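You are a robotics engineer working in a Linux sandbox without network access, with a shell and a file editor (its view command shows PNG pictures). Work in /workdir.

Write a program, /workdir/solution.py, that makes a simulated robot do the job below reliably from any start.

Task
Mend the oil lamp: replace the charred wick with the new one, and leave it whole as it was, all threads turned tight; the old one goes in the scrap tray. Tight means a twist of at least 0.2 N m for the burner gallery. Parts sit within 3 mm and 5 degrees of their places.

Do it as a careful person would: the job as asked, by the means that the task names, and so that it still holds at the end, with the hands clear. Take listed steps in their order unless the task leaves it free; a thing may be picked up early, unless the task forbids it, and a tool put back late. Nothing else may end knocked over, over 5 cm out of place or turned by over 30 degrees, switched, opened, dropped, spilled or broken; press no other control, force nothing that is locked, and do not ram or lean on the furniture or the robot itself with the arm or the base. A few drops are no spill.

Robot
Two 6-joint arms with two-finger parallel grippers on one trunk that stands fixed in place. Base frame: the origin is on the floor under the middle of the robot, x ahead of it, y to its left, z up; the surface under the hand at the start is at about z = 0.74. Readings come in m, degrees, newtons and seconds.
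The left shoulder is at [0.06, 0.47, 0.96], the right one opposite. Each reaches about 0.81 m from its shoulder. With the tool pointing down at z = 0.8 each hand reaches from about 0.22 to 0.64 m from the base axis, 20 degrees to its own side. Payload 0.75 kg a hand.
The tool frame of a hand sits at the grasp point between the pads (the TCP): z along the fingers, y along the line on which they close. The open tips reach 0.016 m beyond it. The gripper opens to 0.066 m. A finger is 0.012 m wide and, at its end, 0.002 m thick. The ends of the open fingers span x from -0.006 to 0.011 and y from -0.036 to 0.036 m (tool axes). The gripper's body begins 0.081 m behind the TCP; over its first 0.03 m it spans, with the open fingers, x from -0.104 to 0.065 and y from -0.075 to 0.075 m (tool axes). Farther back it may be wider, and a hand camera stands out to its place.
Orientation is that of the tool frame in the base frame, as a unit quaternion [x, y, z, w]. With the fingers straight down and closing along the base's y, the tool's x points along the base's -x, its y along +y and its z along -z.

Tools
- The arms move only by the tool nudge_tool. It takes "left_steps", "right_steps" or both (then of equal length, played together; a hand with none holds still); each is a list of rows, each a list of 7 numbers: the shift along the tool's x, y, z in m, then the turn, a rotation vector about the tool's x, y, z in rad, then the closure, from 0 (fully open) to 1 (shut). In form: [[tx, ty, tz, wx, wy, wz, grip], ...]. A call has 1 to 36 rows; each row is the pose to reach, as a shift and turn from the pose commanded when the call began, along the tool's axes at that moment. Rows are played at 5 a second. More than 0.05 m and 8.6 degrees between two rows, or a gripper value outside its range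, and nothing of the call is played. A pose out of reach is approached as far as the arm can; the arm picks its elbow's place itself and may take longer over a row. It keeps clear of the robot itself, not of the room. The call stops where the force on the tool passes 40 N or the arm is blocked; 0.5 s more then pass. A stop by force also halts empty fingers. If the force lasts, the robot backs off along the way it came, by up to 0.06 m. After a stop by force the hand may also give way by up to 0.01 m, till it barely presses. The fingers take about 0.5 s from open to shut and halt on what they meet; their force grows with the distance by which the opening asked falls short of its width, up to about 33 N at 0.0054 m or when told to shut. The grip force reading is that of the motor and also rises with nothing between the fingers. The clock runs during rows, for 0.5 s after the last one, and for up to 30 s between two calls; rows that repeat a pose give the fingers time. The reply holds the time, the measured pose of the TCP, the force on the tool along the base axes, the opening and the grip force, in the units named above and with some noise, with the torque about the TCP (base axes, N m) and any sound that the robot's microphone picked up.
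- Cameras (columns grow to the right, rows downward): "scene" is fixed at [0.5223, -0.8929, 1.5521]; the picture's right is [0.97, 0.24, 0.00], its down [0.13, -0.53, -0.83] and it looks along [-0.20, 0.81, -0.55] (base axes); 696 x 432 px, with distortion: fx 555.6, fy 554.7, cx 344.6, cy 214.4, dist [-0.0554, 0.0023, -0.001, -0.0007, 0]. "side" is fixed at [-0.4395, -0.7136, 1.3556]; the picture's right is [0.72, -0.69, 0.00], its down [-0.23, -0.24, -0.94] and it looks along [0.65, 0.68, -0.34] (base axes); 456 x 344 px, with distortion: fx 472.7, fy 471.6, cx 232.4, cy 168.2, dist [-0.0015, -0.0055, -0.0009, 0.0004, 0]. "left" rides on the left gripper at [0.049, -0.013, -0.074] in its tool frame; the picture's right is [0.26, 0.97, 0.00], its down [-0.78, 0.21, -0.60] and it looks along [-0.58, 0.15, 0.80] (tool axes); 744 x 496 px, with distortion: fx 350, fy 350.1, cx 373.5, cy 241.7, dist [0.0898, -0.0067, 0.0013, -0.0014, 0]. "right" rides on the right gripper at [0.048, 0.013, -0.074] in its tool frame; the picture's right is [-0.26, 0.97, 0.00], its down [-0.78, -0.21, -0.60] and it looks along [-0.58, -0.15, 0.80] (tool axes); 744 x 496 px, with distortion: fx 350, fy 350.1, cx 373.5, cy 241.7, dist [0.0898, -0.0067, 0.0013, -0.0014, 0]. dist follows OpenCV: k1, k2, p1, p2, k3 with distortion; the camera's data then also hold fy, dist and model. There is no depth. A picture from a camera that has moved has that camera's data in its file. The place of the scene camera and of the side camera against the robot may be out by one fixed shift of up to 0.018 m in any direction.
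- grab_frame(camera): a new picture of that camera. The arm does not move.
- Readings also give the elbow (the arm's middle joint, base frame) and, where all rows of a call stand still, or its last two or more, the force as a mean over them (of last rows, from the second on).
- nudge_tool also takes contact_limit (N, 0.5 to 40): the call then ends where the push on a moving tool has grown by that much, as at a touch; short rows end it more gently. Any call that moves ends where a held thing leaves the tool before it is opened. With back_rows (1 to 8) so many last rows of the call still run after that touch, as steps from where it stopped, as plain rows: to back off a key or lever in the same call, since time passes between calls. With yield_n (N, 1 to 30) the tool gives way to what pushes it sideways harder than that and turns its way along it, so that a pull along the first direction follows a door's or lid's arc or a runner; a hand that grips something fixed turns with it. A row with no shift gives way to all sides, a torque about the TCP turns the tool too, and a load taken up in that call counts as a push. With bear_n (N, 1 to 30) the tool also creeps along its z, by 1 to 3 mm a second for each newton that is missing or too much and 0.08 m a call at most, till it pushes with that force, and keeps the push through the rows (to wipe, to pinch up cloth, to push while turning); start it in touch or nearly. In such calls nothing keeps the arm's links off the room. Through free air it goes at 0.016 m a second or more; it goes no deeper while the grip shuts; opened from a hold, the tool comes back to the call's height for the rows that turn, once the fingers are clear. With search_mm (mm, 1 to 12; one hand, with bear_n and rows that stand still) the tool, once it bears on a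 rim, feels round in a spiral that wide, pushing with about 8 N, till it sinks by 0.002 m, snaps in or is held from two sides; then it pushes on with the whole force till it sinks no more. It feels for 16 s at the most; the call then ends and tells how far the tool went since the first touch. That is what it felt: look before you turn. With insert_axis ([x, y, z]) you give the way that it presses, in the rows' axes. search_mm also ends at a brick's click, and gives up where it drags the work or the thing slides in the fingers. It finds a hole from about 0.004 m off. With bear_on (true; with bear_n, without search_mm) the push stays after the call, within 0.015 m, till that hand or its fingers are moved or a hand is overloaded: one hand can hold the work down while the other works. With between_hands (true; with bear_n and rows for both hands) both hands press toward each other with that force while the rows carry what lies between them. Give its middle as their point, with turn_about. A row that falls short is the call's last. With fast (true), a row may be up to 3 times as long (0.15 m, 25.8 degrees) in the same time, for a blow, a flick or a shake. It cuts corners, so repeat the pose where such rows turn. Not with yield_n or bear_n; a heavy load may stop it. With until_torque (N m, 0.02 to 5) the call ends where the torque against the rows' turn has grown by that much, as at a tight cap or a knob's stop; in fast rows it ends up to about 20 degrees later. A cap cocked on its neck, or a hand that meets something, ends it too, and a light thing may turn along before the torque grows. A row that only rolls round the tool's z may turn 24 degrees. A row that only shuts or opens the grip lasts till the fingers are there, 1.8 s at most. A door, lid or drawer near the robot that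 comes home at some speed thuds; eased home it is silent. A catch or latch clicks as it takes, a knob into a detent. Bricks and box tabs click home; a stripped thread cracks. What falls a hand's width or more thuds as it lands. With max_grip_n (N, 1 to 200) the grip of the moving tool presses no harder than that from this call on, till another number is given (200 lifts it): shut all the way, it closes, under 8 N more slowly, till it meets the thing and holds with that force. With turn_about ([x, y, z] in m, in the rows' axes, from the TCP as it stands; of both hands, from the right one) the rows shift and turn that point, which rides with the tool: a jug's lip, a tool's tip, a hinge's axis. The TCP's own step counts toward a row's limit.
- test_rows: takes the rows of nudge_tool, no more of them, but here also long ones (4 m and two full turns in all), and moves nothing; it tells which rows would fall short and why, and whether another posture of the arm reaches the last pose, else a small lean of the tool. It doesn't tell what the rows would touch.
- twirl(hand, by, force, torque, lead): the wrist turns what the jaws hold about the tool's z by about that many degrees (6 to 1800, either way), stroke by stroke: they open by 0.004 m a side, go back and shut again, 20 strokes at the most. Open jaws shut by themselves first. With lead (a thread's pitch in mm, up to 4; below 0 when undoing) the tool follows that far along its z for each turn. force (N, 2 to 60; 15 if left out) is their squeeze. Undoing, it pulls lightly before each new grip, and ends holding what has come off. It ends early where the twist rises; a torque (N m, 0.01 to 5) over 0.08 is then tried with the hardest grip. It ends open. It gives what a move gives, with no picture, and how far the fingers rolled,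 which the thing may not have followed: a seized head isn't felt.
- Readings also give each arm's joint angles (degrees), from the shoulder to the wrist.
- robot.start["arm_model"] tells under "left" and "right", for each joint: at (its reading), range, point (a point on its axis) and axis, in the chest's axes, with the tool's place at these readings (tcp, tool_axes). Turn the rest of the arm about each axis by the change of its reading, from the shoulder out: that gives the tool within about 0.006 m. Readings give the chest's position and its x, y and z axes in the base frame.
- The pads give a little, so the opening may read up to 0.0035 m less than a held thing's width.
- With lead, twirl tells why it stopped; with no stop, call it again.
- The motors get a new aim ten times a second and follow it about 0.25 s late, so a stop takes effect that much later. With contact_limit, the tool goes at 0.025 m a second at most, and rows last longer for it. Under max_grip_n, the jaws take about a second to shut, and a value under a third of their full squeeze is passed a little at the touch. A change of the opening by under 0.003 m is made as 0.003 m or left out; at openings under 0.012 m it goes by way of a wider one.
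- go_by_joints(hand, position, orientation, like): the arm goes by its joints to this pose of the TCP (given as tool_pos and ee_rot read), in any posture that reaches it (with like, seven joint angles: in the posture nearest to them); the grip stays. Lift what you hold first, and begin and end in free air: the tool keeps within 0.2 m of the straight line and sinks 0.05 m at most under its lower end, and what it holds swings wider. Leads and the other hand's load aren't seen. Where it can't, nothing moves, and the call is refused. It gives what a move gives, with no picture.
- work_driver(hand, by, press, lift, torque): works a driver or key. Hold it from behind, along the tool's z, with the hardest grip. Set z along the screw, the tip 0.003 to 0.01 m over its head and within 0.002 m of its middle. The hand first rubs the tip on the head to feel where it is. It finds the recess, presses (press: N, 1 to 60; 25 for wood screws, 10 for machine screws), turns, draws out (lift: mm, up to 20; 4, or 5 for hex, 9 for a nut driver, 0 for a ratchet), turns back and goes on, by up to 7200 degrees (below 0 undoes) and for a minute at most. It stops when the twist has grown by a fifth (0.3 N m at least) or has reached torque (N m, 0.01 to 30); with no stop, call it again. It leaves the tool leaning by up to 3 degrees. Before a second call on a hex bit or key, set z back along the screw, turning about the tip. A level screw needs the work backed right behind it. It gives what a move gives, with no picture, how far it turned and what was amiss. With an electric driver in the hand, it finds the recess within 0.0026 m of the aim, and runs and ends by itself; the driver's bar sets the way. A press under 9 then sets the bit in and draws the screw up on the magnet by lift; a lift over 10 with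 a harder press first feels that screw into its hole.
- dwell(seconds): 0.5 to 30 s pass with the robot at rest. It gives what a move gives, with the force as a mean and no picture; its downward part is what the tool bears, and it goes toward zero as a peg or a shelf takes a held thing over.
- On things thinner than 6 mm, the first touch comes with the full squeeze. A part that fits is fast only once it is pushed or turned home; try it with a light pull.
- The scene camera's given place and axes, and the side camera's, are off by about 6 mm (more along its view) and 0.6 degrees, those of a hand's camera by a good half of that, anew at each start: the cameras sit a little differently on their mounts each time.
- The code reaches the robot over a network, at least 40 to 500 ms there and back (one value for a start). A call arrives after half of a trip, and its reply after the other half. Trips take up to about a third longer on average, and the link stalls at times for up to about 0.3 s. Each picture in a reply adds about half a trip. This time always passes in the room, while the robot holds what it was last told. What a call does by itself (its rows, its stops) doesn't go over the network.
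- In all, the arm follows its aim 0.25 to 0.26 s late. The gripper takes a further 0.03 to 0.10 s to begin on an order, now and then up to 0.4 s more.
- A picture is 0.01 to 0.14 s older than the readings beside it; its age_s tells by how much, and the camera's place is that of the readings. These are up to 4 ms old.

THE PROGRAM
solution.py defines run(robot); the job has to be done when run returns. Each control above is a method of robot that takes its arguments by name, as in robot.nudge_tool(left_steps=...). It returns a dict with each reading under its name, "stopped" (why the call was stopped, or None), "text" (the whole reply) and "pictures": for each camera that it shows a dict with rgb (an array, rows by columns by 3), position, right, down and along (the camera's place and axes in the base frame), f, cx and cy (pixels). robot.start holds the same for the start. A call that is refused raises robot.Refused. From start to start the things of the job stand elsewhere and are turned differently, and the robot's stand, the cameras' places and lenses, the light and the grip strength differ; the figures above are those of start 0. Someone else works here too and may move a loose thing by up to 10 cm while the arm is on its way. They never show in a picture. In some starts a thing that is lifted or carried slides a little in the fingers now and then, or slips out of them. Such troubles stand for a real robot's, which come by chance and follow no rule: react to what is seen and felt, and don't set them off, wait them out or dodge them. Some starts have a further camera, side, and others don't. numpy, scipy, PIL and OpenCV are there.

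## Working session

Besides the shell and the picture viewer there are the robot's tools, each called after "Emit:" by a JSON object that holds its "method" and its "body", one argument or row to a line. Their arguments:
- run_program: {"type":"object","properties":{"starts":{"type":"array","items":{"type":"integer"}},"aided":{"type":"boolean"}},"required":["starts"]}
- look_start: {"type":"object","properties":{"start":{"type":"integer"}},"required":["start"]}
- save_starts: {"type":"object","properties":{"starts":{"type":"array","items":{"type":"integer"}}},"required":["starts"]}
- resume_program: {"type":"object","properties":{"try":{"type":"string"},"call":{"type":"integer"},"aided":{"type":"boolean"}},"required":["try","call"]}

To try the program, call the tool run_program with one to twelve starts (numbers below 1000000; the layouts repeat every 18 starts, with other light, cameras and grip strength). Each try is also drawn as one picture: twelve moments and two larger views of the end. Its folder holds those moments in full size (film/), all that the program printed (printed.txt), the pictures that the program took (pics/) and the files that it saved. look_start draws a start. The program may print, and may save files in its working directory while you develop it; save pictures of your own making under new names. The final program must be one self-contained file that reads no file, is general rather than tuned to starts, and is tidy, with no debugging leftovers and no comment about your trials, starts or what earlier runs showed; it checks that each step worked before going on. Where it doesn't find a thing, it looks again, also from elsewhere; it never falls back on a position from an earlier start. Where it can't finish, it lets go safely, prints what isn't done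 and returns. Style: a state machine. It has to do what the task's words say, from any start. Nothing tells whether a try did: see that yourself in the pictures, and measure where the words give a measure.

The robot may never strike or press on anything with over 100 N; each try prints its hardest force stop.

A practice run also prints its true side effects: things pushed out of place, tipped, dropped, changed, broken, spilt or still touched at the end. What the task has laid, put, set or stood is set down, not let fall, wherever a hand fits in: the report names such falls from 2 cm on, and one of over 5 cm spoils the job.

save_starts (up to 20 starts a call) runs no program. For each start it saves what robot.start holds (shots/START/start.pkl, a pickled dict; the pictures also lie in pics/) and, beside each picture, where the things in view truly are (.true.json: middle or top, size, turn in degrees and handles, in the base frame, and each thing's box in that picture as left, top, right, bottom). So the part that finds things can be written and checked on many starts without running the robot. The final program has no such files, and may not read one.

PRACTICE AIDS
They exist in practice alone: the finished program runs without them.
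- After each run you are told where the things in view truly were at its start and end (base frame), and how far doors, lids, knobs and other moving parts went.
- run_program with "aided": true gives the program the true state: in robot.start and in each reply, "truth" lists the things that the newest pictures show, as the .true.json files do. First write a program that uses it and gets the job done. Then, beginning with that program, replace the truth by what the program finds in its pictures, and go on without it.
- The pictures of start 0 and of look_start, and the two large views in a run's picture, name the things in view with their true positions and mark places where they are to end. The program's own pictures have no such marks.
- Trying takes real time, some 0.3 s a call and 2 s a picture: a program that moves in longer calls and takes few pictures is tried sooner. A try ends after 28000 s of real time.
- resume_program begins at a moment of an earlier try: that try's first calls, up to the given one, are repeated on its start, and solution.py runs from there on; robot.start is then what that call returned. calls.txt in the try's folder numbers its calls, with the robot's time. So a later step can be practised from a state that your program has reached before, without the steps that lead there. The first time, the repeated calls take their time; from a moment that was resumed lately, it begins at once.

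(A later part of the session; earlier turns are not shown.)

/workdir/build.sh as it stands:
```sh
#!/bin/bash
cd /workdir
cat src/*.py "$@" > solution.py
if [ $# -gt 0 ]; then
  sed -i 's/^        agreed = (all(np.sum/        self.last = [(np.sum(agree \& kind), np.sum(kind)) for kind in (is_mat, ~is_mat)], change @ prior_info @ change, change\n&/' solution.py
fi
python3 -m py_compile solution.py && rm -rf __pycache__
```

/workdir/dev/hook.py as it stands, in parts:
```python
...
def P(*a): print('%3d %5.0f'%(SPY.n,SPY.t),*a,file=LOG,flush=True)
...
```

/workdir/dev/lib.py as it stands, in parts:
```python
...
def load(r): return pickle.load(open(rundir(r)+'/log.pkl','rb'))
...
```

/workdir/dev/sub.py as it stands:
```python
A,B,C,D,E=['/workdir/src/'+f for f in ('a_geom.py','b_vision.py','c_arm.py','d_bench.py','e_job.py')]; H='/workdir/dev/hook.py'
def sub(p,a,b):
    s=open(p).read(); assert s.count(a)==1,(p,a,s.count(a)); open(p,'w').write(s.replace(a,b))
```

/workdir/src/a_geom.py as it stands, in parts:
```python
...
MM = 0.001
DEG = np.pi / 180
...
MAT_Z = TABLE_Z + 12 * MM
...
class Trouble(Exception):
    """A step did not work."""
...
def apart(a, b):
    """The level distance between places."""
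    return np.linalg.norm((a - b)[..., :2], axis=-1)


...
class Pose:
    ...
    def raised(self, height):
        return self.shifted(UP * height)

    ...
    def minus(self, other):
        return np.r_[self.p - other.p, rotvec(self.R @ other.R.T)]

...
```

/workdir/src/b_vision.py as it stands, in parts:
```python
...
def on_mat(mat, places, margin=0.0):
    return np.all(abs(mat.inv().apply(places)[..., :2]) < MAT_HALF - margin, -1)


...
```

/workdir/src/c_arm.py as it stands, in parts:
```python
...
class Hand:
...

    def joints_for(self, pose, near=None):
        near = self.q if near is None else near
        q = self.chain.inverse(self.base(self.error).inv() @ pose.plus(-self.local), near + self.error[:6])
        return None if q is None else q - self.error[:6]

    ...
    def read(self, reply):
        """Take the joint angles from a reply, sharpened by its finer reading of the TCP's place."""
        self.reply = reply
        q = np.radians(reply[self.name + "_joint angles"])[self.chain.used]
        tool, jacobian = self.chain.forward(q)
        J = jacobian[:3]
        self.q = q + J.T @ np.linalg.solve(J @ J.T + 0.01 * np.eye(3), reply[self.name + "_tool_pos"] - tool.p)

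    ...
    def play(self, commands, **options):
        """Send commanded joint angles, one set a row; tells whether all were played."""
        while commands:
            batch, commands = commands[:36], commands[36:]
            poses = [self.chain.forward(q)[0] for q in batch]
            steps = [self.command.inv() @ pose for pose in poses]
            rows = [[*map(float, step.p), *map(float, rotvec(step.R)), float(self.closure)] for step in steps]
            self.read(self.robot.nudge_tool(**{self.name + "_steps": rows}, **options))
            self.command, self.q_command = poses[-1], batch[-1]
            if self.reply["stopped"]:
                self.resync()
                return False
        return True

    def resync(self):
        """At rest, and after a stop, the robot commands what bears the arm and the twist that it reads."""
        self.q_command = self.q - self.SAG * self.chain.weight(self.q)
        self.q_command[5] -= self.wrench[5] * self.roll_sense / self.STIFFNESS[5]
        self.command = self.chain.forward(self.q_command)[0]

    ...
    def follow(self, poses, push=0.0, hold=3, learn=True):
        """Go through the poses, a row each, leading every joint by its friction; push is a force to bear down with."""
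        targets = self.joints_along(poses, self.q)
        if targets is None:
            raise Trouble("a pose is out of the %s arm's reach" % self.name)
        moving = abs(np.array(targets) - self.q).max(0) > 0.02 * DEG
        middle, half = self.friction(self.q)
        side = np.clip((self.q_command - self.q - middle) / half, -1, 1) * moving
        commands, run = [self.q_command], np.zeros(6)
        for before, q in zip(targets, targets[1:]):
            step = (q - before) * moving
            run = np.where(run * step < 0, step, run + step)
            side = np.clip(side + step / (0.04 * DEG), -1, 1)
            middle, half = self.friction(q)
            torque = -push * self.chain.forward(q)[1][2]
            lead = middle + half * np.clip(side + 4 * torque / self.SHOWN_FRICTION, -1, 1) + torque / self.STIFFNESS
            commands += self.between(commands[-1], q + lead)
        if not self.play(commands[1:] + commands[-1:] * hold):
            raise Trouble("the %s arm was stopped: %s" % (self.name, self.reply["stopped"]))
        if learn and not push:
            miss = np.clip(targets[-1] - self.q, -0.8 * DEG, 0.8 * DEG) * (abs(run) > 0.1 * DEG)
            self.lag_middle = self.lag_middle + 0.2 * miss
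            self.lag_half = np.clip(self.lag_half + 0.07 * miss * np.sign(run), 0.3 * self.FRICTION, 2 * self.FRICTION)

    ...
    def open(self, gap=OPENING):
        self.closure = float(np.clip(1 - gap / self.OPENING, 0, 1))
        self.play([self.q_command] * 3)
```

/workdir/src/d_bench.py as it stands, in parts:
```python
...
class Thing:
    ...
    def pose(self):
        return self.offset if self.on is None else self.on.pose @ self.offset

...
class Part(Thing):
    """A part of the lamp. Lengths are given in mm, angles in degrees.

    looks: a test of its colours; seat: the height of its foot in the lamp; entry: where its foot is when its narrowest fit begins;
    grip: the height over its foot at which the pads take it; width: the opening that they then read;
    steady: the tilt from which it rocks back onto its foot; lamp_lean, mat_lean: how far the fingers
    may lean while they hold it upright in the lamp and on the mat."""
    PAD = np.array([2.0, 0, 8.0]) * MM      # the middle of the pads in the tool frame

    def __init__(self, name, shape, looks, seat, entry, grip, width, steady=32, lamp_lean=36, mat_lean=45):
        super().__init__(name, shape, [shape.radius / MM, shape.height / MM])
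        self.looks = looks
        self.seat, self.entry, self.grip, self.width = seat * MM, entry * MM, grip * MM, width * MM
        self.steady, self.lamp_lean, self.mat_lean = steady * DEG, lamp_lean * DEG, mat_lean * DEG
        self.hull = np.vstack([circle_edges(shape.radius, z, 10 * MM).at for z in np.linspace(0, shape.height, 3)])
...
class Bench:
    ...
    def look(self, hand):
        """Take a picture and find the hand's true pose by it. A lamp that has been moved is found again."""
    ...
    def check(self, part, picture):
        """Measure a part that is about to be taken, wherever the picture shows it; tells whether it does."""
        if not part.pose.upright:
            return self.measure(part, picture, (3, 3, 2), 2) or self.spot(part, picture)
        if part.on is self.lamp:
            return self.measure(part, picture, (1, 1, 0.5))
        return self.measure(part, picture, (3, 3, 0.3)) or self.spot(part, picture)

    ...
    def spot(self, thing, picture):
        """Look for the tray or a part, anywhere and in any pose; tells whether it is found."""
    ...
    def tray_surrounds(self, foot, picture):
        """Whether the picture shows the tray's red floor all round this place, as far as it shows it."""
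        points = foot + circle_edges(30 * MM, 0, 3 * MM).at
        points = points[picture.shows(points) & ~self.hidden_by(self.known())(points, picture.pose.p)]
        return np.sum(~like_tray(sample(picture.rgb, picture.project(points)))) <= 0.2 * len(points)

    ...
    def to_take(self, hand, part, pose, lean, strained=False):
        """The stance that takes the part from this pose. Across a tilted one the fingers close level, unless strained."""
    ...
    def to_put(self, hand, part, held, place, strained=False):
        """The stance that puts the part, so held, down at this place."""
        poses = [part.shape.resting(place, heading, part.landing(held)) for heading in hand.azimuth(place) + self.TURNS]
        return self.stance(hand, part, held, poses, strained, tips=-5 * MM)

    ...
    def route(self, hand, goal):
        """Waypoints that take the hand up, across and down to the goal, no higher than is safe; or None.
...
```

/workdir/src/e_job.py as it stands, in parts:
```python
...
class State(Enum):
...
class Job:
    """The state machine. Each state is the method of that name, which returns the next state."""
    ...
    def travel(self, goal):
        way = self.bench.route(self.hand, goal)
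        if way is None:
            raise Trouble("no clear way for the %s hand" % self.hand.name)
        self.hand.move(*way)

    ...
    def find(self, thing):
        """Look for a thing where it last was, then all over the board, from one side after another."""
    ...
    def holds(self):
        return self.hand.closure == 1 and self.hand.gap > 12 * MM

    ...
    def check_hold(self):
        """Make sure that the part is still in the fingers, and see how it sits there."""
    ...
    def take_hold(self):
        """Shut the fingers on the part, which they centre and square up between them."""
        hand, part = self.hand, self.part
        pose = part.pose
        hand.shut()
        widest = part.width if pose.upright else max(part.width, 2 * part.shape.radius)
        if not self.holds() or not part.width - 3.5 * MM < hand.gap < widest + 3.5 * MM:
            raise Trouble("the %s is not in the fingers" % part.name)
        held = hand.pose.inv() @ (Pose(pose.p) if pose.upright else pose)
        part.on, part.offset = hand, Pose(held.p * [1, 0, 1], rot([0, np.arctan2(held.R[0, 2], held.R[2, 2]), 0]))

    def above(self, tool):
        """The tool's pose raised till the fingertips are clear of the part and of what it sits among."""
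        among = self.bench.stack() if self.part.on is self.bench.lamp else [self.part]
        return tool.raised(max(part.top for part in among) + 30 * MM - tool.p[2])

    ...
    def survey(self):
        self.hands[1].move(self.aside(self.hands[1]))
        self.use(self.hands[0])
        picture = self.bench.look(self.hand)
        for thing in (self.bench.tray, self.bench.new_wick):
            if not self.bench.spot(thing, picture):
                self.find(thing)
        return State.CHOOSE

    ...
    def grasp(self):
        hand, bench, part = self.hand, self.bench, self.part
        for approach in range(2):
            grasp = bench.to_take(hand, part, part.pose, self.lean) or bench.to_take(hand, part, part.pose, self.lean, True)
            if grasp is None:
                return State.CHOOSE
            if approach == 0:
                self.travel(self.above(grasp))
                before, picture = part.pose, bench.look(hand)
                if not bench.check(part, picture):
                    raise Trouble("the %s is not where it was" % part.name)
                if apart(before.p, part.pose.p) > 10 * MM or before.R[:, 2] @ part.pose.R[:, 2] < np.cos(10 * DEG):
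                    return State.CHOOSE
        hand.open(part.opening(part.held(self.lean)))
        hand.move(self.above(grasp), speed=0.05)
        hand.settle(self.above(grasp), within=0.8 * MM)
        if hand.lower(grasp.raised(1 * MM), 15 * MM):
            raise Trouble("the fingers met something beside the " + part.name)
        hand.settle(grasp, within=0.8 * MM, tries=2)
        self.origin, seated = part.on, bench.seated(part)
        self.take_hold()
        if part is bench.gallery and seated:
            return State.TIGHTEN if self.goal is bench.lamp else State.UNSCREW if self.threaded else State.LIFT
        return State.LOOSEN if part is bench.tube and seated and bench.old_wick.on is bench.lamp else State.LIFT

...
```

```bash
cd /workdir && python3 - <<'EOF'
exec(open('/workdir/dev/sub.py').read())
sub(E,"""            if not self.bench.spot(thing, picture):
                self.find(thing)""","""            if not self.bench.spot(thing, picture) or not thing.pose.upright:
                self.find(thing)""")
sub(E,"""        widest = part.width if pose.upright else max(part.width, 2 * part.shape.radius)
        if not self.holds() or not part.width - 3.5 * MM < hand.gap < widest + 3.5 * MM:""",
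"""        widths = [part.width] if pose.upright else 2 * part.shape.profile[1:-1, 0]
        if not self.holds() or not min(widths) - 4 * MM < hand.gap < max(widths) + 3.5 * MM:""")
sub(D,'''    looks: a test of its colours; seat: the height of its foot in the lamp; entry: where its foot is when its narrowest fit begins;
    grip: the height over its foot at which the pads take it; width: the opening that they then read;
    steady: the tilt from which it rocks back onto its foot; lamp_lean, mat_lean: how far the fingers
    may lean while they hold it upright in the lamp and on the mat."""''',
'''    looks: a test of its colours; seat: the height of its foot in the lamp; entry: that height where its
    narrowest fit begins; grip: the height over its foot at which the pads take it; width: the opening that
    they then read; steady: the tilt from which it rocks back onto its foot; lamp_lean, mat_lean: how far
    the fingers may lean while they hold it upright in the lamp and on the mat."""''')
EOF
cat > dev/x9.py <<'EOF'

# ---- dev only: park the tube and the spreader right by the robot's stand
_fp=Job.free_place
def _near(j):
    b=j.bench; p=j.part
    if p in (b.tube,b.spreader) and j.origin is b.lamp:
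        for x in np.arange(0.2,0.3,0.005):
            place=np.array([x,b.lamp.pose.p[1]+np.sign(j.hand.chain.shoulder[1])*(0.05 if p is b.tube else 0.26),MAT_Z])
            if not on_mat(b.mat.pose,place,0.02): continue
            for lean in (0,):
                t=b.to_put(j.hand,p,p.offset,place,True)
                if t and b.route(j.hand,t.raised(j.HOVER)): P('PARK',p.name,place*1e3); return place
    return _fp(j)
Job.free_place=_near
EOF
./build.sh dev/hook.py dev/x9.py; cat /tmp/cfg.py
```

```text
DROP_SEED=5
DROP_P={('chimney',True):0.25,('chimney',False):0.1,('burner gallery',True):0.1,('burner gallery',False):0.1,('flame spreader',True):0.35,('wick tube',True):0.35,('charred wick',True):0.35,('new wick',False):0.35,('wick tube',False):0.2,('flame spreader',False):0.2}
```

Emit:
{"method": "run_program", "body": {
  "starts": [67,72,73,74],
  "aided": true
}}

```text
start 67: the program ran to its end; ended at 722 s after 387 calls; force stops 0; side effects: none; picture: runs/033_start67/film.png
truly, at the start (base frame, m): new wick middle [0.338, -0.011, 0.772], turned -99.0 degrees; wick tube middle [0.36, 0.125, 0.862], turned -90.0 degrees; flame spreader middle [0.36, 0.125, 0.882], turned -90.0 degrees; lamp chimney middle [0.36, 0.125, 0.926], turned -90.0 degrees; burner gallery middle [0.36, 0.125, 0.856], turned -90.0 degrees; charred wick middle [0.36, 0.125, 0.864], turned -90.0 degrees; lamp scrap top [0.39, -0.125, 0.756], turned -90.0 degrees; oil lamp middle [0.36, 0.125, 0.816], turned -90.0 degrees; scrap tray middle [0.39, -0.125, 0.761], turned -90.0 degrees; parts board middle [0.32, 0.125, 0.746], turned -90.0 degrees; leaflet middle [0.593, 0.177, 0.873], turned -92.0 degrees
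truly, at the end (base frame, m): new wick middle [0.358, 0.126, 0.864], turned -104.0 degrees; wick tube middle [0.358, 0.126, 0.862], turned -90.0 degrees; flame spreader middle [0.359, 0.126, 0.882], turned -92.0 degrees; lamp chimney middle [0.359, 0.126, 0.926], turned -90.0 degrees; burner gallery middle [0.359, 0.126, 0.856], turned 34.0 degrees; charred wick middle [0.391, -0.128, 0.776], turned -101.0 degrees; lamp scrap top [0.39, -0.125, 0.756], turned -90.0 degrees; oil lamp middle [0.359, 0.126, 0.816], turned -90.0 degrees; scrap tray middle [0.39, -0.125, 0.761], turned -90.0 degrees; parts board middle [0.32, 0.125, 0.746], turned -90.0 degrees
calls 387 time 722.1 cpu 45

start 72: the program ran to its end; ended at 451 s after 181 calls; force stops 0; side effects: none; picture: runs/033_start72/film.png
truly, at the start (base frame, m): new wick middle [0.366, 0.013, 0.772], turned 107.0 degrees; wick tube middle [0.36, 0.125, 0.862], turned -90.0 degrees; flame spreader middle [0.36, 0.125, 0.882], turned -90.0 degrees; lamp chimney middle [0.36, 0.125, 0.926], turned -90.0 degrees; burner gallery middle [0.36, 0.125, 0.856], turned -90.0 degrees; charred wick middle [0.36, 0.125, 0.864], turned -90.0 degrees; lamp scrap top [0.39, -0.125, 0.756], turned -90.0 degrees; oil lamp middle [0.36, 0.125, 0.816], turned -90.0 degrees; scrap tray middle [0.39, -0.125, 0.761], turned -90.0 degrees; parts board middle [0.32, 0.125, 0.746], turned -90.0 degrees; leaflet middle [0.589, 0.157, 0.873], turned -89.0 degrees
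truly, at the end (base frame, m): new wick middle [0.366, 0.013, 0.772], turned 107.0 degrees; wick tube middle [0.216, 0.185, 0.767], turned 85.0 degrees; flame spreader middle [0.211, 0.386, 0.768], turned -40.0 degrees; lamp chimney middle [0.409, 0.245, 0.822], turned -75.0 degrees; burner gallery middle [0.303, 0.303, 0.768], turned 87.0 degrees; charred wick middle [0.358, 0.125, 0.864], turned -90.0 degrees; lamp scrap top [0.39, -0.125, 0.756], turned -90.0 degrees; parts board middle [0.32, 0.125, 0.746], turned -90.0 degrees; oil lamp middle [0.359, 0.125, 0.816], turned -90.0 degrees; scrap tray middle [0.39, -0.125, 0.761], turned -90.0 degrees; leaflet middle [0.589, 0.157, 0.873], turned -89.0 degrees
grasp: no clear way for the left hand
search: the charred wick is not found
search: the charred wick is not found
search: the charred wick is not found
search: the charred wick is not found
withdraw: no clear way for the left hand
not done: the charred wick is not in its place
not done: the new wick is not in its place
not done: the wick tube is not in its place
not done: the flame spreader is not in its place
not done: the burner gallery is not in its place
not done: the chimney is not in its place
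calls 181 time 450.6 cpu 363

start 73: the program ran to its end; ended at 758 s after 414 calls; force stops 0; side effects: none; picture: runs/033_start73/film.png
truly, at the start (base frame, m): new wick middle [0.387, -0.025, 0.772], turned -8.0 degrees; wick tube middle [0.36, 0.125, 0.862], turned -90.0 degrees; flame spreader middle [0.36, 0.125, 0.882], turned -90.0 degrees; lamp chimney middle [0.36, 0.125, 0.926], turned -90.0 degrees; burner gallery middle [0.36, 0.125, 0.856], turned -90.0 degrees; charred wick middle [0.36, 0.125, 0.864], turned -90.0 degrees; lamp scrap top [0.39, -0.125, 0.756], turned -90.0 degrees; oil lamp middle [0.36, 0.125, 0.816], turned -90.0 degrees; parts board middle [0.32, 0.125, 0.746], turned -90.0 degrees; scrap tray middle [0.39, -0.125, 0.761], turned -90.0 degrees; leaflet middle [0.589, 0.104, 0.873], turned -88.0 degrees
truly, at the end (base frame, m): new wick middle [0.357, 0.127, 0.864], turned 16.0 degrees; wick tube middle [0.357, 0.126, 0.862], turned 83.0 degrees; flame spreader middle [0.357, 0.126, 0.882], turned -87.0 degrees; lamp chimney middle [0.356, 0.127, 0.926], turned -95.0 degrees; burner gallery middle [0.357, 0.126, 0.856], turned 118.0 degrees; charred wick middle [0.389, -0.125, 0.776], turned -102.0 degrees; lamp scrap top [0.39, -0.125, 0.756], turned -90.0 degrees; oil lamp middle [0.357, 0.126, 0.816], turned -90.0 degrees; parts board middle [0.32, 0.125, 0.746], turned -90.0 degrees; scrap tray middle [0.39, -0.125, 0.761], turned -90.0 degrees
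insert: the left arm was stopped: stopped in row 8 (left hand): the held thing left the tool; the commanded pose is now the measured one
calls 414 time 757.9 cpu 49

start 74: the program ran to its end; ended at 714 s after 407 calls; force stops 0; side effects: none; picture: runs/033_start74/film.png
truly, at the start (base frame, m): new wick middle [0.287, -0.009, 0.772], turned -116.0 degrees; wick tube middle [0.36, 0.125, 0.862], turned -90.0 degrees; flame spreader middle [0.36, 0.125, 0.882], turned -90.0 degrees; lamp chimney middle [0.36, 0.125, 0.926], turned -90.0 degrees; burner gallery middle [0.36, 0.125, 0.856], turned -90.0 degrees; charred wick middle [0.36, 0.125, 0.864], turned -90.0 degrees; lamp scrap top [0.39, -0.125, 0.756], turned -90.0 degrees; scrap tray middle [0.39, -0.125, 0.761], turned -90.0 degrees; oil lamp middle [0.36, 0.125, 0.816], turned -90.0 degrees; parts board middle [0.32, 0.125, 0.746], turned -90.0 degrees; leaflet middle [0.595, 0.06, 0.873], turned -89.0 degrees
truly, at the end (base frame, m): new wick middle [0.358, 0.125, 0.864], turned -101.0 degrees; wick tube middle [0.358, 0.125, 0.862], turned 79.0 degrees; flame spreader middle [0.359, 0.125, 0.882], turned -88.0 degrees; lamp chimney middle [0.359, 0.125, 0.926], turned -91.0 degrees; burner gallery middle [0.359, 0.125, 0.856], turned 36.0 degrees; charred wick middle [0.391, -0.126, 0.776], turned -115.0 degrees; lamp scrap top [0.39, -0.125, 0.756], turned -90.0 degrees; oil lamp middle [0.359, 0.125, 0.816], turned -91.0 degrees; scrap tray middle [0.39, -0.125, 0.761], turned -90.0 degrees; parts board middle [0.32, 0.125, 0.746], turned -90.0 degrees
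calls 407 time 714.3 cpu 40
```

```bash
cd /workdir && grep -h PARK runs/033_*/log.txt; grep -n '!!' runs/033_start72/log.txt | head -3; n=$(grep '!!' runs/033_start72/log.txt | head -1 | awk '{print $1}'); dev/lg 033_start72 $((n-8)) $((n+3)); echo; python3 dev/rec.py 033_start73 | head -30
```

```text
110   228 PARK flame spreader [215.00 385.61 752.00]
144   296 PARK wick tube [225.00 175.75 752.00]
110   217 PARK flame spreader [215.00 387.20 752.00]
137   262 PARK wick tube [215.00 177.09 752.00]
139   268 PARK wick tube [225.00 176.94 752.00]
116   228 PARK flame spreader [215.00 388.81 752.00]
151   292 PARK wick tube [215.00 178.83 752.00]
118   234 PARK flame spreader [215.00 380.02 752.00]
153   295 PARK wick tube [215.00 169.80 752.00]
228:156   303 !! Trouble('no clear way for the left hand')
234:161   310 !! Trouble('the charred wick is not found')
240:166   345 !! Trouble('the charred wick is not found')
149 293 go z 46.9 off [-5.80 -0.15 7.54] 1.67 W [2.38 -2.28 -2.01 0.03 0.04 -0.03] gap 33.7 
151 297 go z 47.1 off [-7.35 -1.69 10.15] 1.27 W [1.75 -3.29 -1.18 0.12 0.06 -0.05] gap 33.7 
151 297 lower -> True
152 298 go z 49.8 off [1.08 1.01 2.74] 0.56 W [5.20 -4.90 -1.10 0.15 0.23 0.11] gap 33.7 
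154 301 go z 50.0 off [0.00 0.00 -10.98] 0.00 W [5.40 1.70 2.00 -0.15 0.35 -0.08] gap 46.6 
156 303 cal ok mat 81/83 lamp 0/0 sur 1 dlamp [0.08 0.00] local [-0.15 -0.00 0.11] lamp-mat [38.85 0.07] n 1 err 
156 303 fit wick tube q 0.78 d [-2.22 5.15 -0.08] axis [0.05 -0.05] rel lamp [-143.44 59.54 -0.08] err [-0.44 -0.46 -0.08] tilt 0
156 303 == choose left lean 0 -> mat
156 303 == grasp charred wick left lean 28 -> scrap tray
156 303 !! Trouble('no clear way for the left hand')
157 303 WHERE [('new wick', 366, 13, 772, 0), ('wick tube', 216, 185, 767, 0), ('flame spreader', 211, 386, 768, 0), ('lamp chimney', 409, 245, 822, 0), ('burner gallery'
157 303 == recover charred wick left lean 28 -> scrap tray
158 306 go z 50.6 off [0.04 0.09 0.15] 0.07 W [8.80 3.00 2.20 -0.19 0.51 -0.08] gap 64.8 

# 033_start73

372 !! the left arm was stopped: stopped in row 8 (left hand): the h true(397, 221, 822, 0) |search chim l0 loc 0 mid [389 223 822] tilt 0 |grasp chim l0 q0.84 gap37.5 |lift chim l0 q0.79 |insert chim l0 q0.73 q0.77 q0.76 q0.79 |finish chim l0
```

```bash
cd /workdir && W=250 dev/lg 033_start72 135 160; python3 - <<'EOF'
exec(open('/workdir/dev/lib.py').read())
S,log,st=load('033_start72')
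for n in range(140,160):
    k,kw,r=log[n]
    print(n+1,k,len(kw.get('left_steps',[])),r.get('left_tool_pos'),r.get('left_ee_rot'),r.get('left_joint angles'),r['stopped'])
print(log[153][2]['text'])
EOF
```

```text
135 260 go z 145.3 off [-0.43 -0.65 0.68] 0.29 W [-0.16 0.39 -2.86 -0.03 -0.05 0.00] gap 33.7 
136 262 go z 174.3 off [0.54 -0.42 0.28] 0.17 W [-0.35 0.03 -2.60 -0.07 -0.08 0.00] gap 33.7 
137 262 cal ok mat 38/52 lamp 107/123 sur 0 dlamp [-0.02 -0.05] local [0.04 0.01 -0.06] lamp-mat [39.56 0.22] n 1 err 
137 262 fit wick tube q 0.78 d [-0.01 0.08 0.10] axis [0.22 -0.61] rel lamp [-0.59 -1.11 147.47] in tool [2.51 -0.02 26.98] err [-0.59 -0.11 -0.53] tilt 0
137 262 fit wick tube q 0.78 d [0.00 0.08 0.10] axis [0.19 -0.62] rel lamp [-0.57 -1.10 147.46] in tool [2.51 -0.01 26.98] err [-0.57 -0.10 -0.54] tilt 0
137 262 wick_in_tube False ratio 0.49 true wick z [0.844, 0.884]
137 262 == set_down wick tube left lean 0 -> mat
137 262 PARK wick tube [215.00 177.09 752.00]
138 268 go z 52.2 off [0.98 0.27 0.23] 0.25 W [0.69 -0.90 1.90 0.10 0.02 -0.05] gap 33.7 
139 268 cal BAD mat 11/82 lamp 63/140 sur 0 dlamp [-0.05 -0.06] local [-0.03 0.03 -0.07] lamp-mat [39.56 0.22] n 1 err 
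139 268 cal ok mat 12/80 lamp 59/141 sur 1 dlamp [-0.70 -0.15] local [-0.06 -0.00 -0.09] lamp-mat [38.89 0.07] n 1 err 
139 268 fit wick tube q 0.79 d [-0.21 0.01 0.12] axis [0.49 0.01] rel lamp [-148.03 49.35 25.25] in tool [2.72 -0.01 26.86] err [-0.03 -0.65 -0.75] tilt 0
139 268 fit wick tube q 0.79 d [-0.21 0.02 0.11] axis [0.50 -0.01] rel lamp [-148.03 49.36 25.25] in tool [2.72 -0.01 26.87] err [-0.03 -0.64 -0.75] tilt 0
139 268 == set_down wick tube left lean 0 -> mat
139 268 PARK wick tube [225.00 176.94 752.00]
141 279 go z 51.9 off [-0.08 0.85 0.05] 0.13 W [0.45 -1.10 1.79 0.11 0.06 0.00] gap 33.7 
142 279 cal ok mat 14/14 lamp 0/0 sur 1 dlamp [-0.17 0.06] local [0.17 0.00 -0.12] lamp-mat [38.90 0.12] n 1 err 
142 279 fit wick tube q 0.86 d [-0.14 -0.07 -0.10] axis [0.22 0.05] rel lamp [-138.08 48.98 24.94] in tool [2.57 0.04 26.96] err [-0.08 -2.02 -0.06] tilt 1
142 279 fit wick tube q 0.85 d [-0.14 -0.07 -0.10] axis [0.23 0.04] rel lamp [-138.08 48.98 24.94] in tool [2.57 0.04 26.96] err [-0.08 -2.02 -0.06] tilt 1
144 283 go z 46.4 off [-0.87 -4.02 14.46] 0.35 W [0.23 -0.49 1.82 0.10 0.08 -0.06] gap 33.7 
145 287 go z 46.3 off [-5.37 2.41 2.22] 1.63 W [1.30 -3.30 -2.50 -0.01 0.05 0.08] gap 33.7 
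147 290 go z 46.5 off [-5.16 1.03 4.86] 1.80 W [2.53 -2.25 -1.88 0.02 0.06 -0.02] gap 33.7 
149 293 go z 46.9 off [-5.80 -0.15 7.54] 1.67 W [2.38 -2.28 -2.01 0.03 0.04 -0.03] gap 33.7 
151 297 go z 47.1 off [-7.35 -1.69 10.15] 1.27 W [1.75 -3.29 -1.18 0.12 0.06 -0.05] gap 33.7 
151 297 lower -> True
152 298 go z 49.8 off [1.08 1.01 2.74] 0.56 W [5.20 -4.90 -1.10 0.15 0.23 0.11] gap 33.7 
154 301 go z 50.0 off [0.00 0.00 -10.98] 0.00 W [5.40 1.70 2.00 -0.15 0.35 -0.08] gap 46.6 
156 303 cal ok mat 81/83 lamp 0/0 sur 1 dlamp [0.08 0.00] local [-0.15 -0.00 0.11] lamp-mat [38.85 0.07] n 1 err 
156 303 fit wick tube q 0.78 d [-2.22 5.15 -0.08] axis [0.05 -0.05] rel lamp [-143.44 59.54 -0.08] err [-0.44 -0.46 -0.08] tilt 0
156 303 == choose left lean 0 -> mat
156 303 == grasp charred wick left lean 28 -> scrap tray
156 303 !! Trouble('no clear way for the left hand')
157 303 WHERE [('new wick', 366, 13, 772, 0), ('wick tube', 216, 185, 767, 0), ('flame spreader', 211, 386, 768, 0), ('lamp chimney', 409, 245, 822, 0), ('burner gallery', 303, 303, 768, 0), ('charred wick', 358, 125, 864, 0), ('oil lamp', 359, 125, 
157 303 == recover charred wick left lean 28 -> scrap tray
158 306 go z 50.6 off [0.04 0.09 0.15] 0.07 W [8.80 3.00 2.20 -0.19 0.51 -0.08] gap 64.8 
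160 308 go z 50.7 off [0.13 0.03 0.10] 0.03 W [8.41 3.08 2.03 -0.17 0.41 -0.05] gap 64.8 
141 nudge_tool 9 [0.2207, 0.1789, 0.8026] [0.997, 0.074, -0.013, -0.012] [60.6, 16.8, 0.0, 122.6, 1.2, 42.5, -111.9] None
142 grab_frame 0 None None None None
143 nudge_tool 36 [0.2209, 0.1777, 0.7974] [0.91, 0.415, -0.011, -0.012] [60.5, 17.6, 0.0, 122.7, 1.7, 41.2, -71.8] None
144 nudge_tool 3 [0.2207, 0.178, 0.7972] [0.91, 0.415, -0.011, -0.012] [60.5, 17.6, 0.0, 122.8, 1.7, 41.2, -71.8] None
145 nudge_tool 20 [0.2205, 0.1841, 0.7971] [0.88, -0.475, -0.02, -0.018] [61.0, 17.6, 0.0, 122.9, -0.7, 42.5, -175.3] None
146 nudge_tool 36 [0.2207, 0.1837, 0.7973] [0.875, -0.483, -0.016, -0.022] [61.4, 17.5, 0.0, 122.9, -1.7, 42.4, -175.2] None
147 nudge_tool 6 [0.2198, 0.1834, 0.7973] [0.912, -0.409, -0.015, -0.023] [61.5, 17.5, 0.0, 123.0, -1.6, 42.4, -165.7] None
148 nudge_tool 36 [0.2207, 0.1824, 0.7979] [0.876, -0.481, -0.012, -0.019] [61.5, 17.3, 0.0, 123.0, -1.7, 42.0, -174.8] None
149 nudge_tool 7 [0.2188, 0.1835, 0.7976] [0.926, -0.377, -0.013, -0.022] [61.6, 17.3, 0.0, 123.2, -1.5, 42.2, -161.7] None
150 nudge_tool 36 [0.2202, 0.1822, 0.7984] [0.877, -0.48, -0.012, -0.018] [61.5, 17.1, 0.0, 123.2, -1.5, 41.8, -174.8] None
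151 nudge_tool 9 [0.217, 0.1842, 0.7979] [0.957, -0.288, -0.013, -0.019] [61.5, 17.1, 0.0, 123.5, -0.8, 42.0, -151.3] None
152 nudge_tool 17 [0.2184, 0.1837, 0.8006] [0.881, -0.472, -0.015, -0.015] [61.3, 16.6, 0.0, 123.5, -0.7, 42.1, -174.5] None
153 nudge_tool 3 [0.2235, 0.1863, 0.8008] [0.881, -0.473, -0.012, -0.017] [60.6, 16.6, 0.0, 123.5, -1.4, 42.1, -174.8] None
154 nudge_tool 7 [0.2235, 0.1863, 0.8008] [0.881, -0.473, -0.012, -0.017] [60.6, 16.6, 0.0, 123.5, -1.4, 42.1, -174.8] None
155 nudge_tool 3 [0.2305, 0.1902, 0.801] [0.881, -0.472, -0.01, -0.021] [59.5, 16.6, 0.0, 123.5, -2.1, 42.1, -175.3] None
156 grab_frame 0 None None None None
157 grab_frame 0 None None None None
158 nudge_tool 2 [0.2306, 0.1902, 0.8011] [0.882, -0.471, -0.01, -0.021] [59.5, 16.5, 0.0, 123.5, -2.2, 42.1, -175.1] None
159 nudge_tool 3 [0.2306, 0.1903, 0.8011] [0.882, -0.471, -0.01, -0.021] [59.5, 16.5, 0.0, 123.5, -2.2, 42.1, -175.1] None
160 nudge_tool 4 [0.2307, 0.1902, 0.8012] [0.882, -0.47, -0.01, -0.021] [59.5, 16.5, 0.0, 123.5, -2.2, 42.1, -175.0] None
time: 301.2
left_tool_pos: [0.2235, 0.1863, 0.8008]
left_ee_rot: [0.881, -0.473, -0.012, -0.017]
left_ft_force: [5.4, 1.7, 2.0]
left_ft_torque: [-0.15, 0.35, -0.08]
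left_finger_gap: 0.0466
left_finger_force: 0.1
left_joint angles: [60.6, 16.6, 0.0, 123.5, -1.4, 42.1, -174.8]
left_elbow: [0.1302, 0.3459, 1.2309]
left hand out of reach, approached as far as the arm can: row 1 (row 1: joint 6 at its end (1 is at the shoulder); short by 0.011 m and 9.0 degrees)
right_tool_pos: [0.2972, -0.4214, 1.0722]
right_ee_rot: [-0.002, 1.0, 0.001, 0.001]
right_ft_force: [0.3, -0.8, 0.1]
right_ft_torque: [0.02, -0.02, 0.04]
right_finger_gap: 0.0659
right_finger_force: 0.1
right_joint angles: [11.6, -22.2, 0.0, 109.9, 0.0, 92.1, 11.3]
right_elbow: [0.003, -0.482, 1.2599]
left joints allow a turn about the tool's z of: [0.0, -160.0]
chest position: [0.0001, -0.0, 0.9601]
chest axes: [[1.0, 0.0, 0.0], [0.0, 1.0, 0.0], [0.0, 0.0, 1.0]]
```

View /workdir/runs/033_start72/film.png

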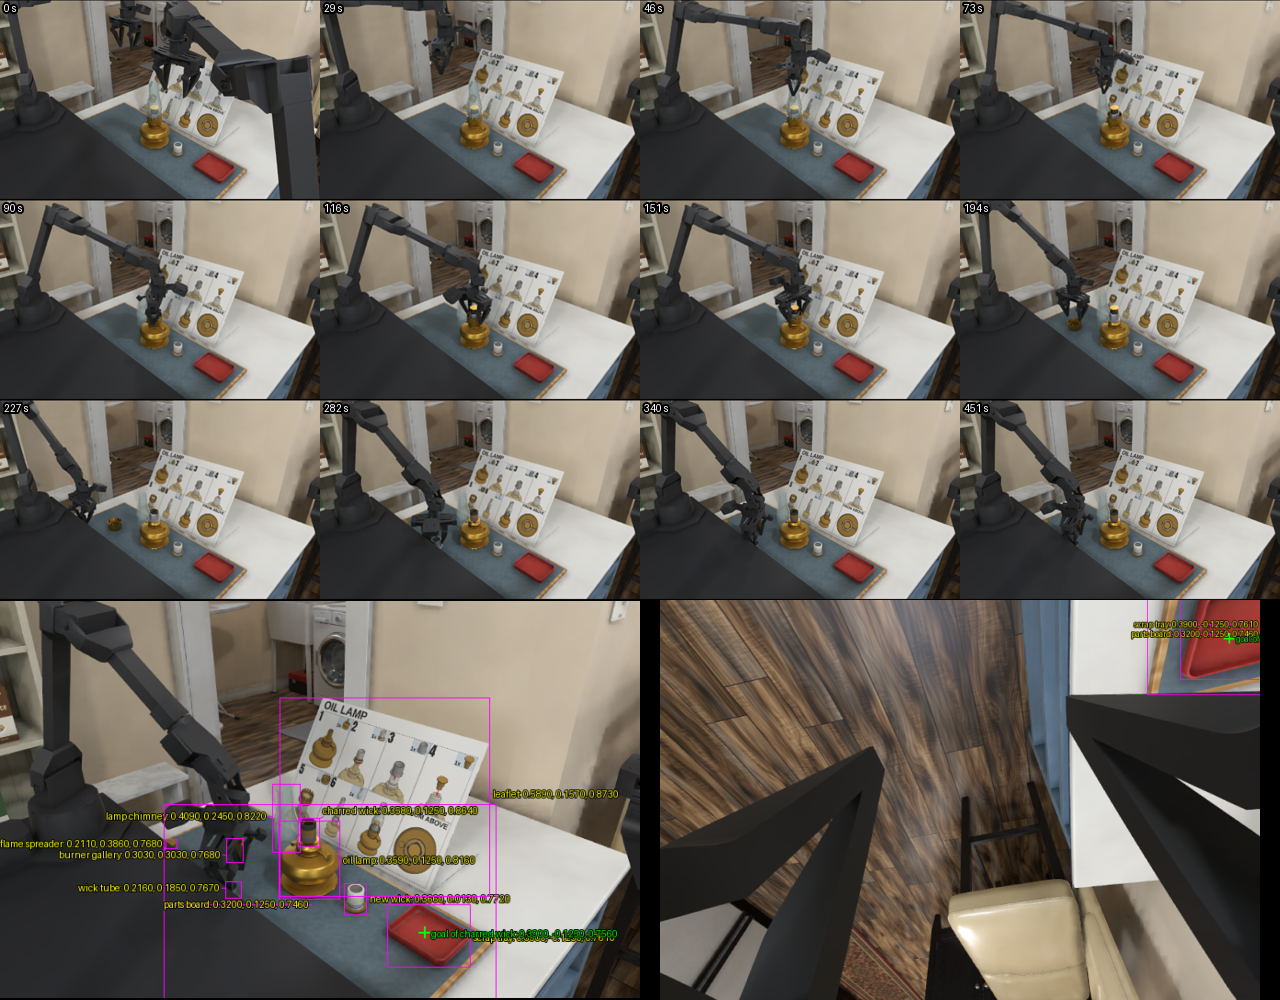

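```bash
cd /workdir && python3 - <<'EOF'
exec(open('/workdir/dev/lib.py').read())
S,log,st=load('033_start72')
for n in range(137,156):
    k,kw,r=log[n]
    if k=='nudge_tool':
        R=np.array(kw['left_steps']); print(n+1,len(R),'last row',R[-1,:3]*1e3,R[-1,3:6]/DEG,[l for l in r['text'].split('\n') if l.startswith('left ') and 'allow' not in l])
print([k for k in log[153][2]])
import collections
C=collections.Counter()
for d in sorted(glob.glob('runs/0[23][0-9]_*')):
    if os.path.exists(d+'/log.pkl') and int(d[5:8])>=26:
        for k,kw,r in pickle.load(open(d+'/log.pkl','rb'))[1]:
            for l in r['text'].split('\n'):
                if l.startswith(('left ','right ')) and 'allow' not in l: C[d[5:],l[:130]]+=1
for k,v in C.items(): print(v,k)
EOF
```

```text
138 19 last row [144.72 -73.92 144.59] [ -1.68   2.21 -47.08] []
140 36 last row [ -3.96  -0.76 -61.84] [   1.28    0.96  159.19] []
141 9 last row [  2.40   0.96  61.74] [ 0.12  0.19  9.47] []
143 36 last row [  4.99   0.27  19.77] [  -1.23   -1.31 -170.20] ["left hand out of reach, approached as far as the arm can: row 10 (row 10: the arm would meet the robot's body; short by 0.001 m and 9.0 degrees)"]
144 3 last row [ 0.00  0.00  0.00] [ 0.00  0.00  0.00] []
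145 20 last row [  4.33   0.08 -10.14] [   0.87    1.23  118.46] ['left hand out of reach, approached as far as the arm can: row 15 (row 15: joint 6 at its end (1 is at the shoulder); short by 0.003 m and 9.0 degrees)']
146 36 last row [ 0.09 -0.34  2.00] [ 0.14  0.01 -0.43] ['left hand out of reach, approached as far as the arm can: row 1 (row 1: joint 6 at its end (1 is at the shoulder); short by 0.002 m and 7.0 degrees)']
147 6 last row [-0.61  0.13  0.39] [-0.28  0.00 -9.99] []
148 36 last row [ 1.36  0.58  1.54] [ 0.29  0.05  2.98] ["left hand out of reach, approached as far as the arm can: row 2 (row 2: the arm would meet the robot's body; short by 0.001 m and 5.0 degrees)"]
149 7 last row [-0.55  0.30  0.80] [ -0.30  -0.23 -14.07] []
150 36 last row [ 1.06 -0.24  0.55] [  0.38   0.34  13.85] ['left hand out of reach, approached as far as the arm can: row 3 (row 3: joint 6 at its end (1 is at the shoulder); short by 0.001 m and 11.0 degrees)']
151 9 last row [-0.54  0.96  1.80] [ -0.46  -0.43 -24.62] []
152 17 last row [  0.38  -3.02 -17.99] [   0.23    2.16  125.77] ['left hand out of reach, approached as far as the arm can: row 4 (row 4: joint 6 at its end (1 is at the shoulder); short by 0.001 m and 7.0 degrees)']
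153 3 last row [ 0.00  0.00  0.00] [ 0.00  0.00  0.00] []
154 7 last row [  8.50  -3.09 -22.22] [-0.19  1.84 23.05] ['left hand out of reach, approached as far as the arm can: row 1 (row 1: joint 6 at its end (1 is at the shoulder); short by 0.011 m and 9.0 degrees)']
155 3 last row [ 0.00  0.00  0.00] [ 0.00  0.00  0.00] []
['stopped', 'text', 'time', 'left_tool_pos', 'left_ee_rot', 'left_ft_force', 'left_ft_torque', 'left_finger_gap', 'left_finger_force', 'left_joint angles', 'left_elbow', 'left hand out of reach, approached as far as the arm can', 'right_tool_pos', 'right_ee_rot', 'right_ft_force', 'right_ft_torque', 'right_finger_gap', 'right_finger_force', 'right_joint angles', 'right_elbow', "left joints allow a turn about the tool's z of", 'chest position', 'chest axes', 'truth']
1 ('033_start72', "left hand out of reach, approached as far as the arm can: row 10 (row 10: the arm would meet the robot's body; short by 0.001 m an")
1 ('033_start72', 'left hand out of reach, approached as far as the arm can: row 15 (row 15: joint 6 at its end (1 is at the shoulder); short by 0.00')
1 ('033_start72', 'left hand out of reach, approached as far as the arm can: row 1 (row 1: joint 6 at its end (1 is at the shoulder); short by 0.002 ')
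1 ('033_start72', "left hand out of reach, approached as far as the arm can: row 2 (row 2: the arm would meet the robot's body; short by 0.001 m and ")
1 ('033_start72', 'left hand out of reach, approached as far as the arm can: row 3 (row 3: joint 6 at its end (1 is at the shoulder); short by 0.001 ')
1 ('033_start72', 'left hand out of reach, approached as far as the arm can: row 4 (row 4: joint 6 at its end (1 is at the shoulder); short by 0.001 ')
1 ('033_start72', 'left hand out of reach, approached as far as the arm can: row 1 (row 1: joint 6 at its end (1 is at the shoulder); short by 0.011 ')
1 ('033_start72', "left hand out of reach, approached as far as the arm can: row 1 (row 1: the arm would meet the robot's body; short by 0.02 m and 1")
```

```bash
cd /workdir && python3 - <<'EOF'
exec(open('/workdir/dev/sub.py').read())
sub(C,"""            if self.reply["stopped"]:
                self.resync()""","""            if self.reply["stopped"] or "out of reach" in self.reply["text"]:
                self.resync()""")
sub(C,"""(self.name, self.reply["stopped"]))""","""(self.name, self.reply["stopped"] or "out of reach"))""")
sub(E,"""        for approach in range(2):
            grasp = bench.to_take(hand, part, part.pose, self.lean) or bench.to_take(hand, part, part.pose, self.lean, True)
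            if grasp is None:
                return State.CHOOSE
            if approach == 0:
                self.travel(self.above(grasp))
                before, picture = part.pose, bench.look(hand)
                if not bench.check(part, picture):
                    raise Trouble("the %s is not where it was" % part.name)
                if apart(before.p, part.pose.p) > 10 * MM or before.R[:, 2] @ part.pose.R[:, 2] < np.cos(10 * DEG):
                    return State.CHOOSE
""","""        for approach in range(3):
            grasp = bench.to_take(hand, part, part.pose, self.lean) or bench.to_take(hand, part, part.pose, self.lean, True)
            if grasp is None:
                return State.CHOOSE
            if approach and hand.faces(grasp):
                break
            self.travel(self.above(grasp))
            before, picture = part.pose, bench.look(hand)
            if not bench.check(part, picture):
                raise Trouble("the %s is not where it was" % part.name)
            if apart(before.p, part.pose.p) > 10 * MM or before.R[:, 2] @ part.pose.R[:, 2] < np.cos(10 * DEG):
                return State.CHOOSE
""")
sub(E,"""        for approach in range(2):
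            pose = bench.to_put(hand, part, part.offset, place) or bench.to_put(hand, part, part.offset, place, True)
            if pose is None:
                self.goal = bench.mat
                return State.SET_DOWN
            if approach == 0:
                self.travel(pose.raised(self.HOVER))
                picture = self.check_hold()
                if self.goal is bench.tray and not bench.tray_surrounds(place, picture):
                    self.find(bench.tray)
                    return State.SET_DOWN
""","""        for approach in range(3):
            pose = bench.to_put(hand, part, part.offset, place) or bench.to_put(hand, part, part.offset, place, True)
            if pose is None:
                self.goal = bench.mat
                return State.SET_DOWN
            if approach and hand.faces(pose):
                break
            self.travel(pose.raised(self.HOVER))
            picture = self.check_hold()
            if self.goal is bench.tray and not bench.tray_surrounds(place, picture):
                self.find(bench.tray)
                return State.SET_DOWN
""")
sub(C,"""    def joints_for(self, pose, near=None):""","""    def faces(self, pose):
        \"\"\"Whether the hand is turned nearly as in that pose.\"\"\"
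        return np.linalg.norm(pose.minus(self.pose)[3:]) < 35 * DEG

    def joints_for(self, pose, near=None):""")
EOF
./build.sh dev/hook.py dev/x9.py
```

```text
(no output)
```

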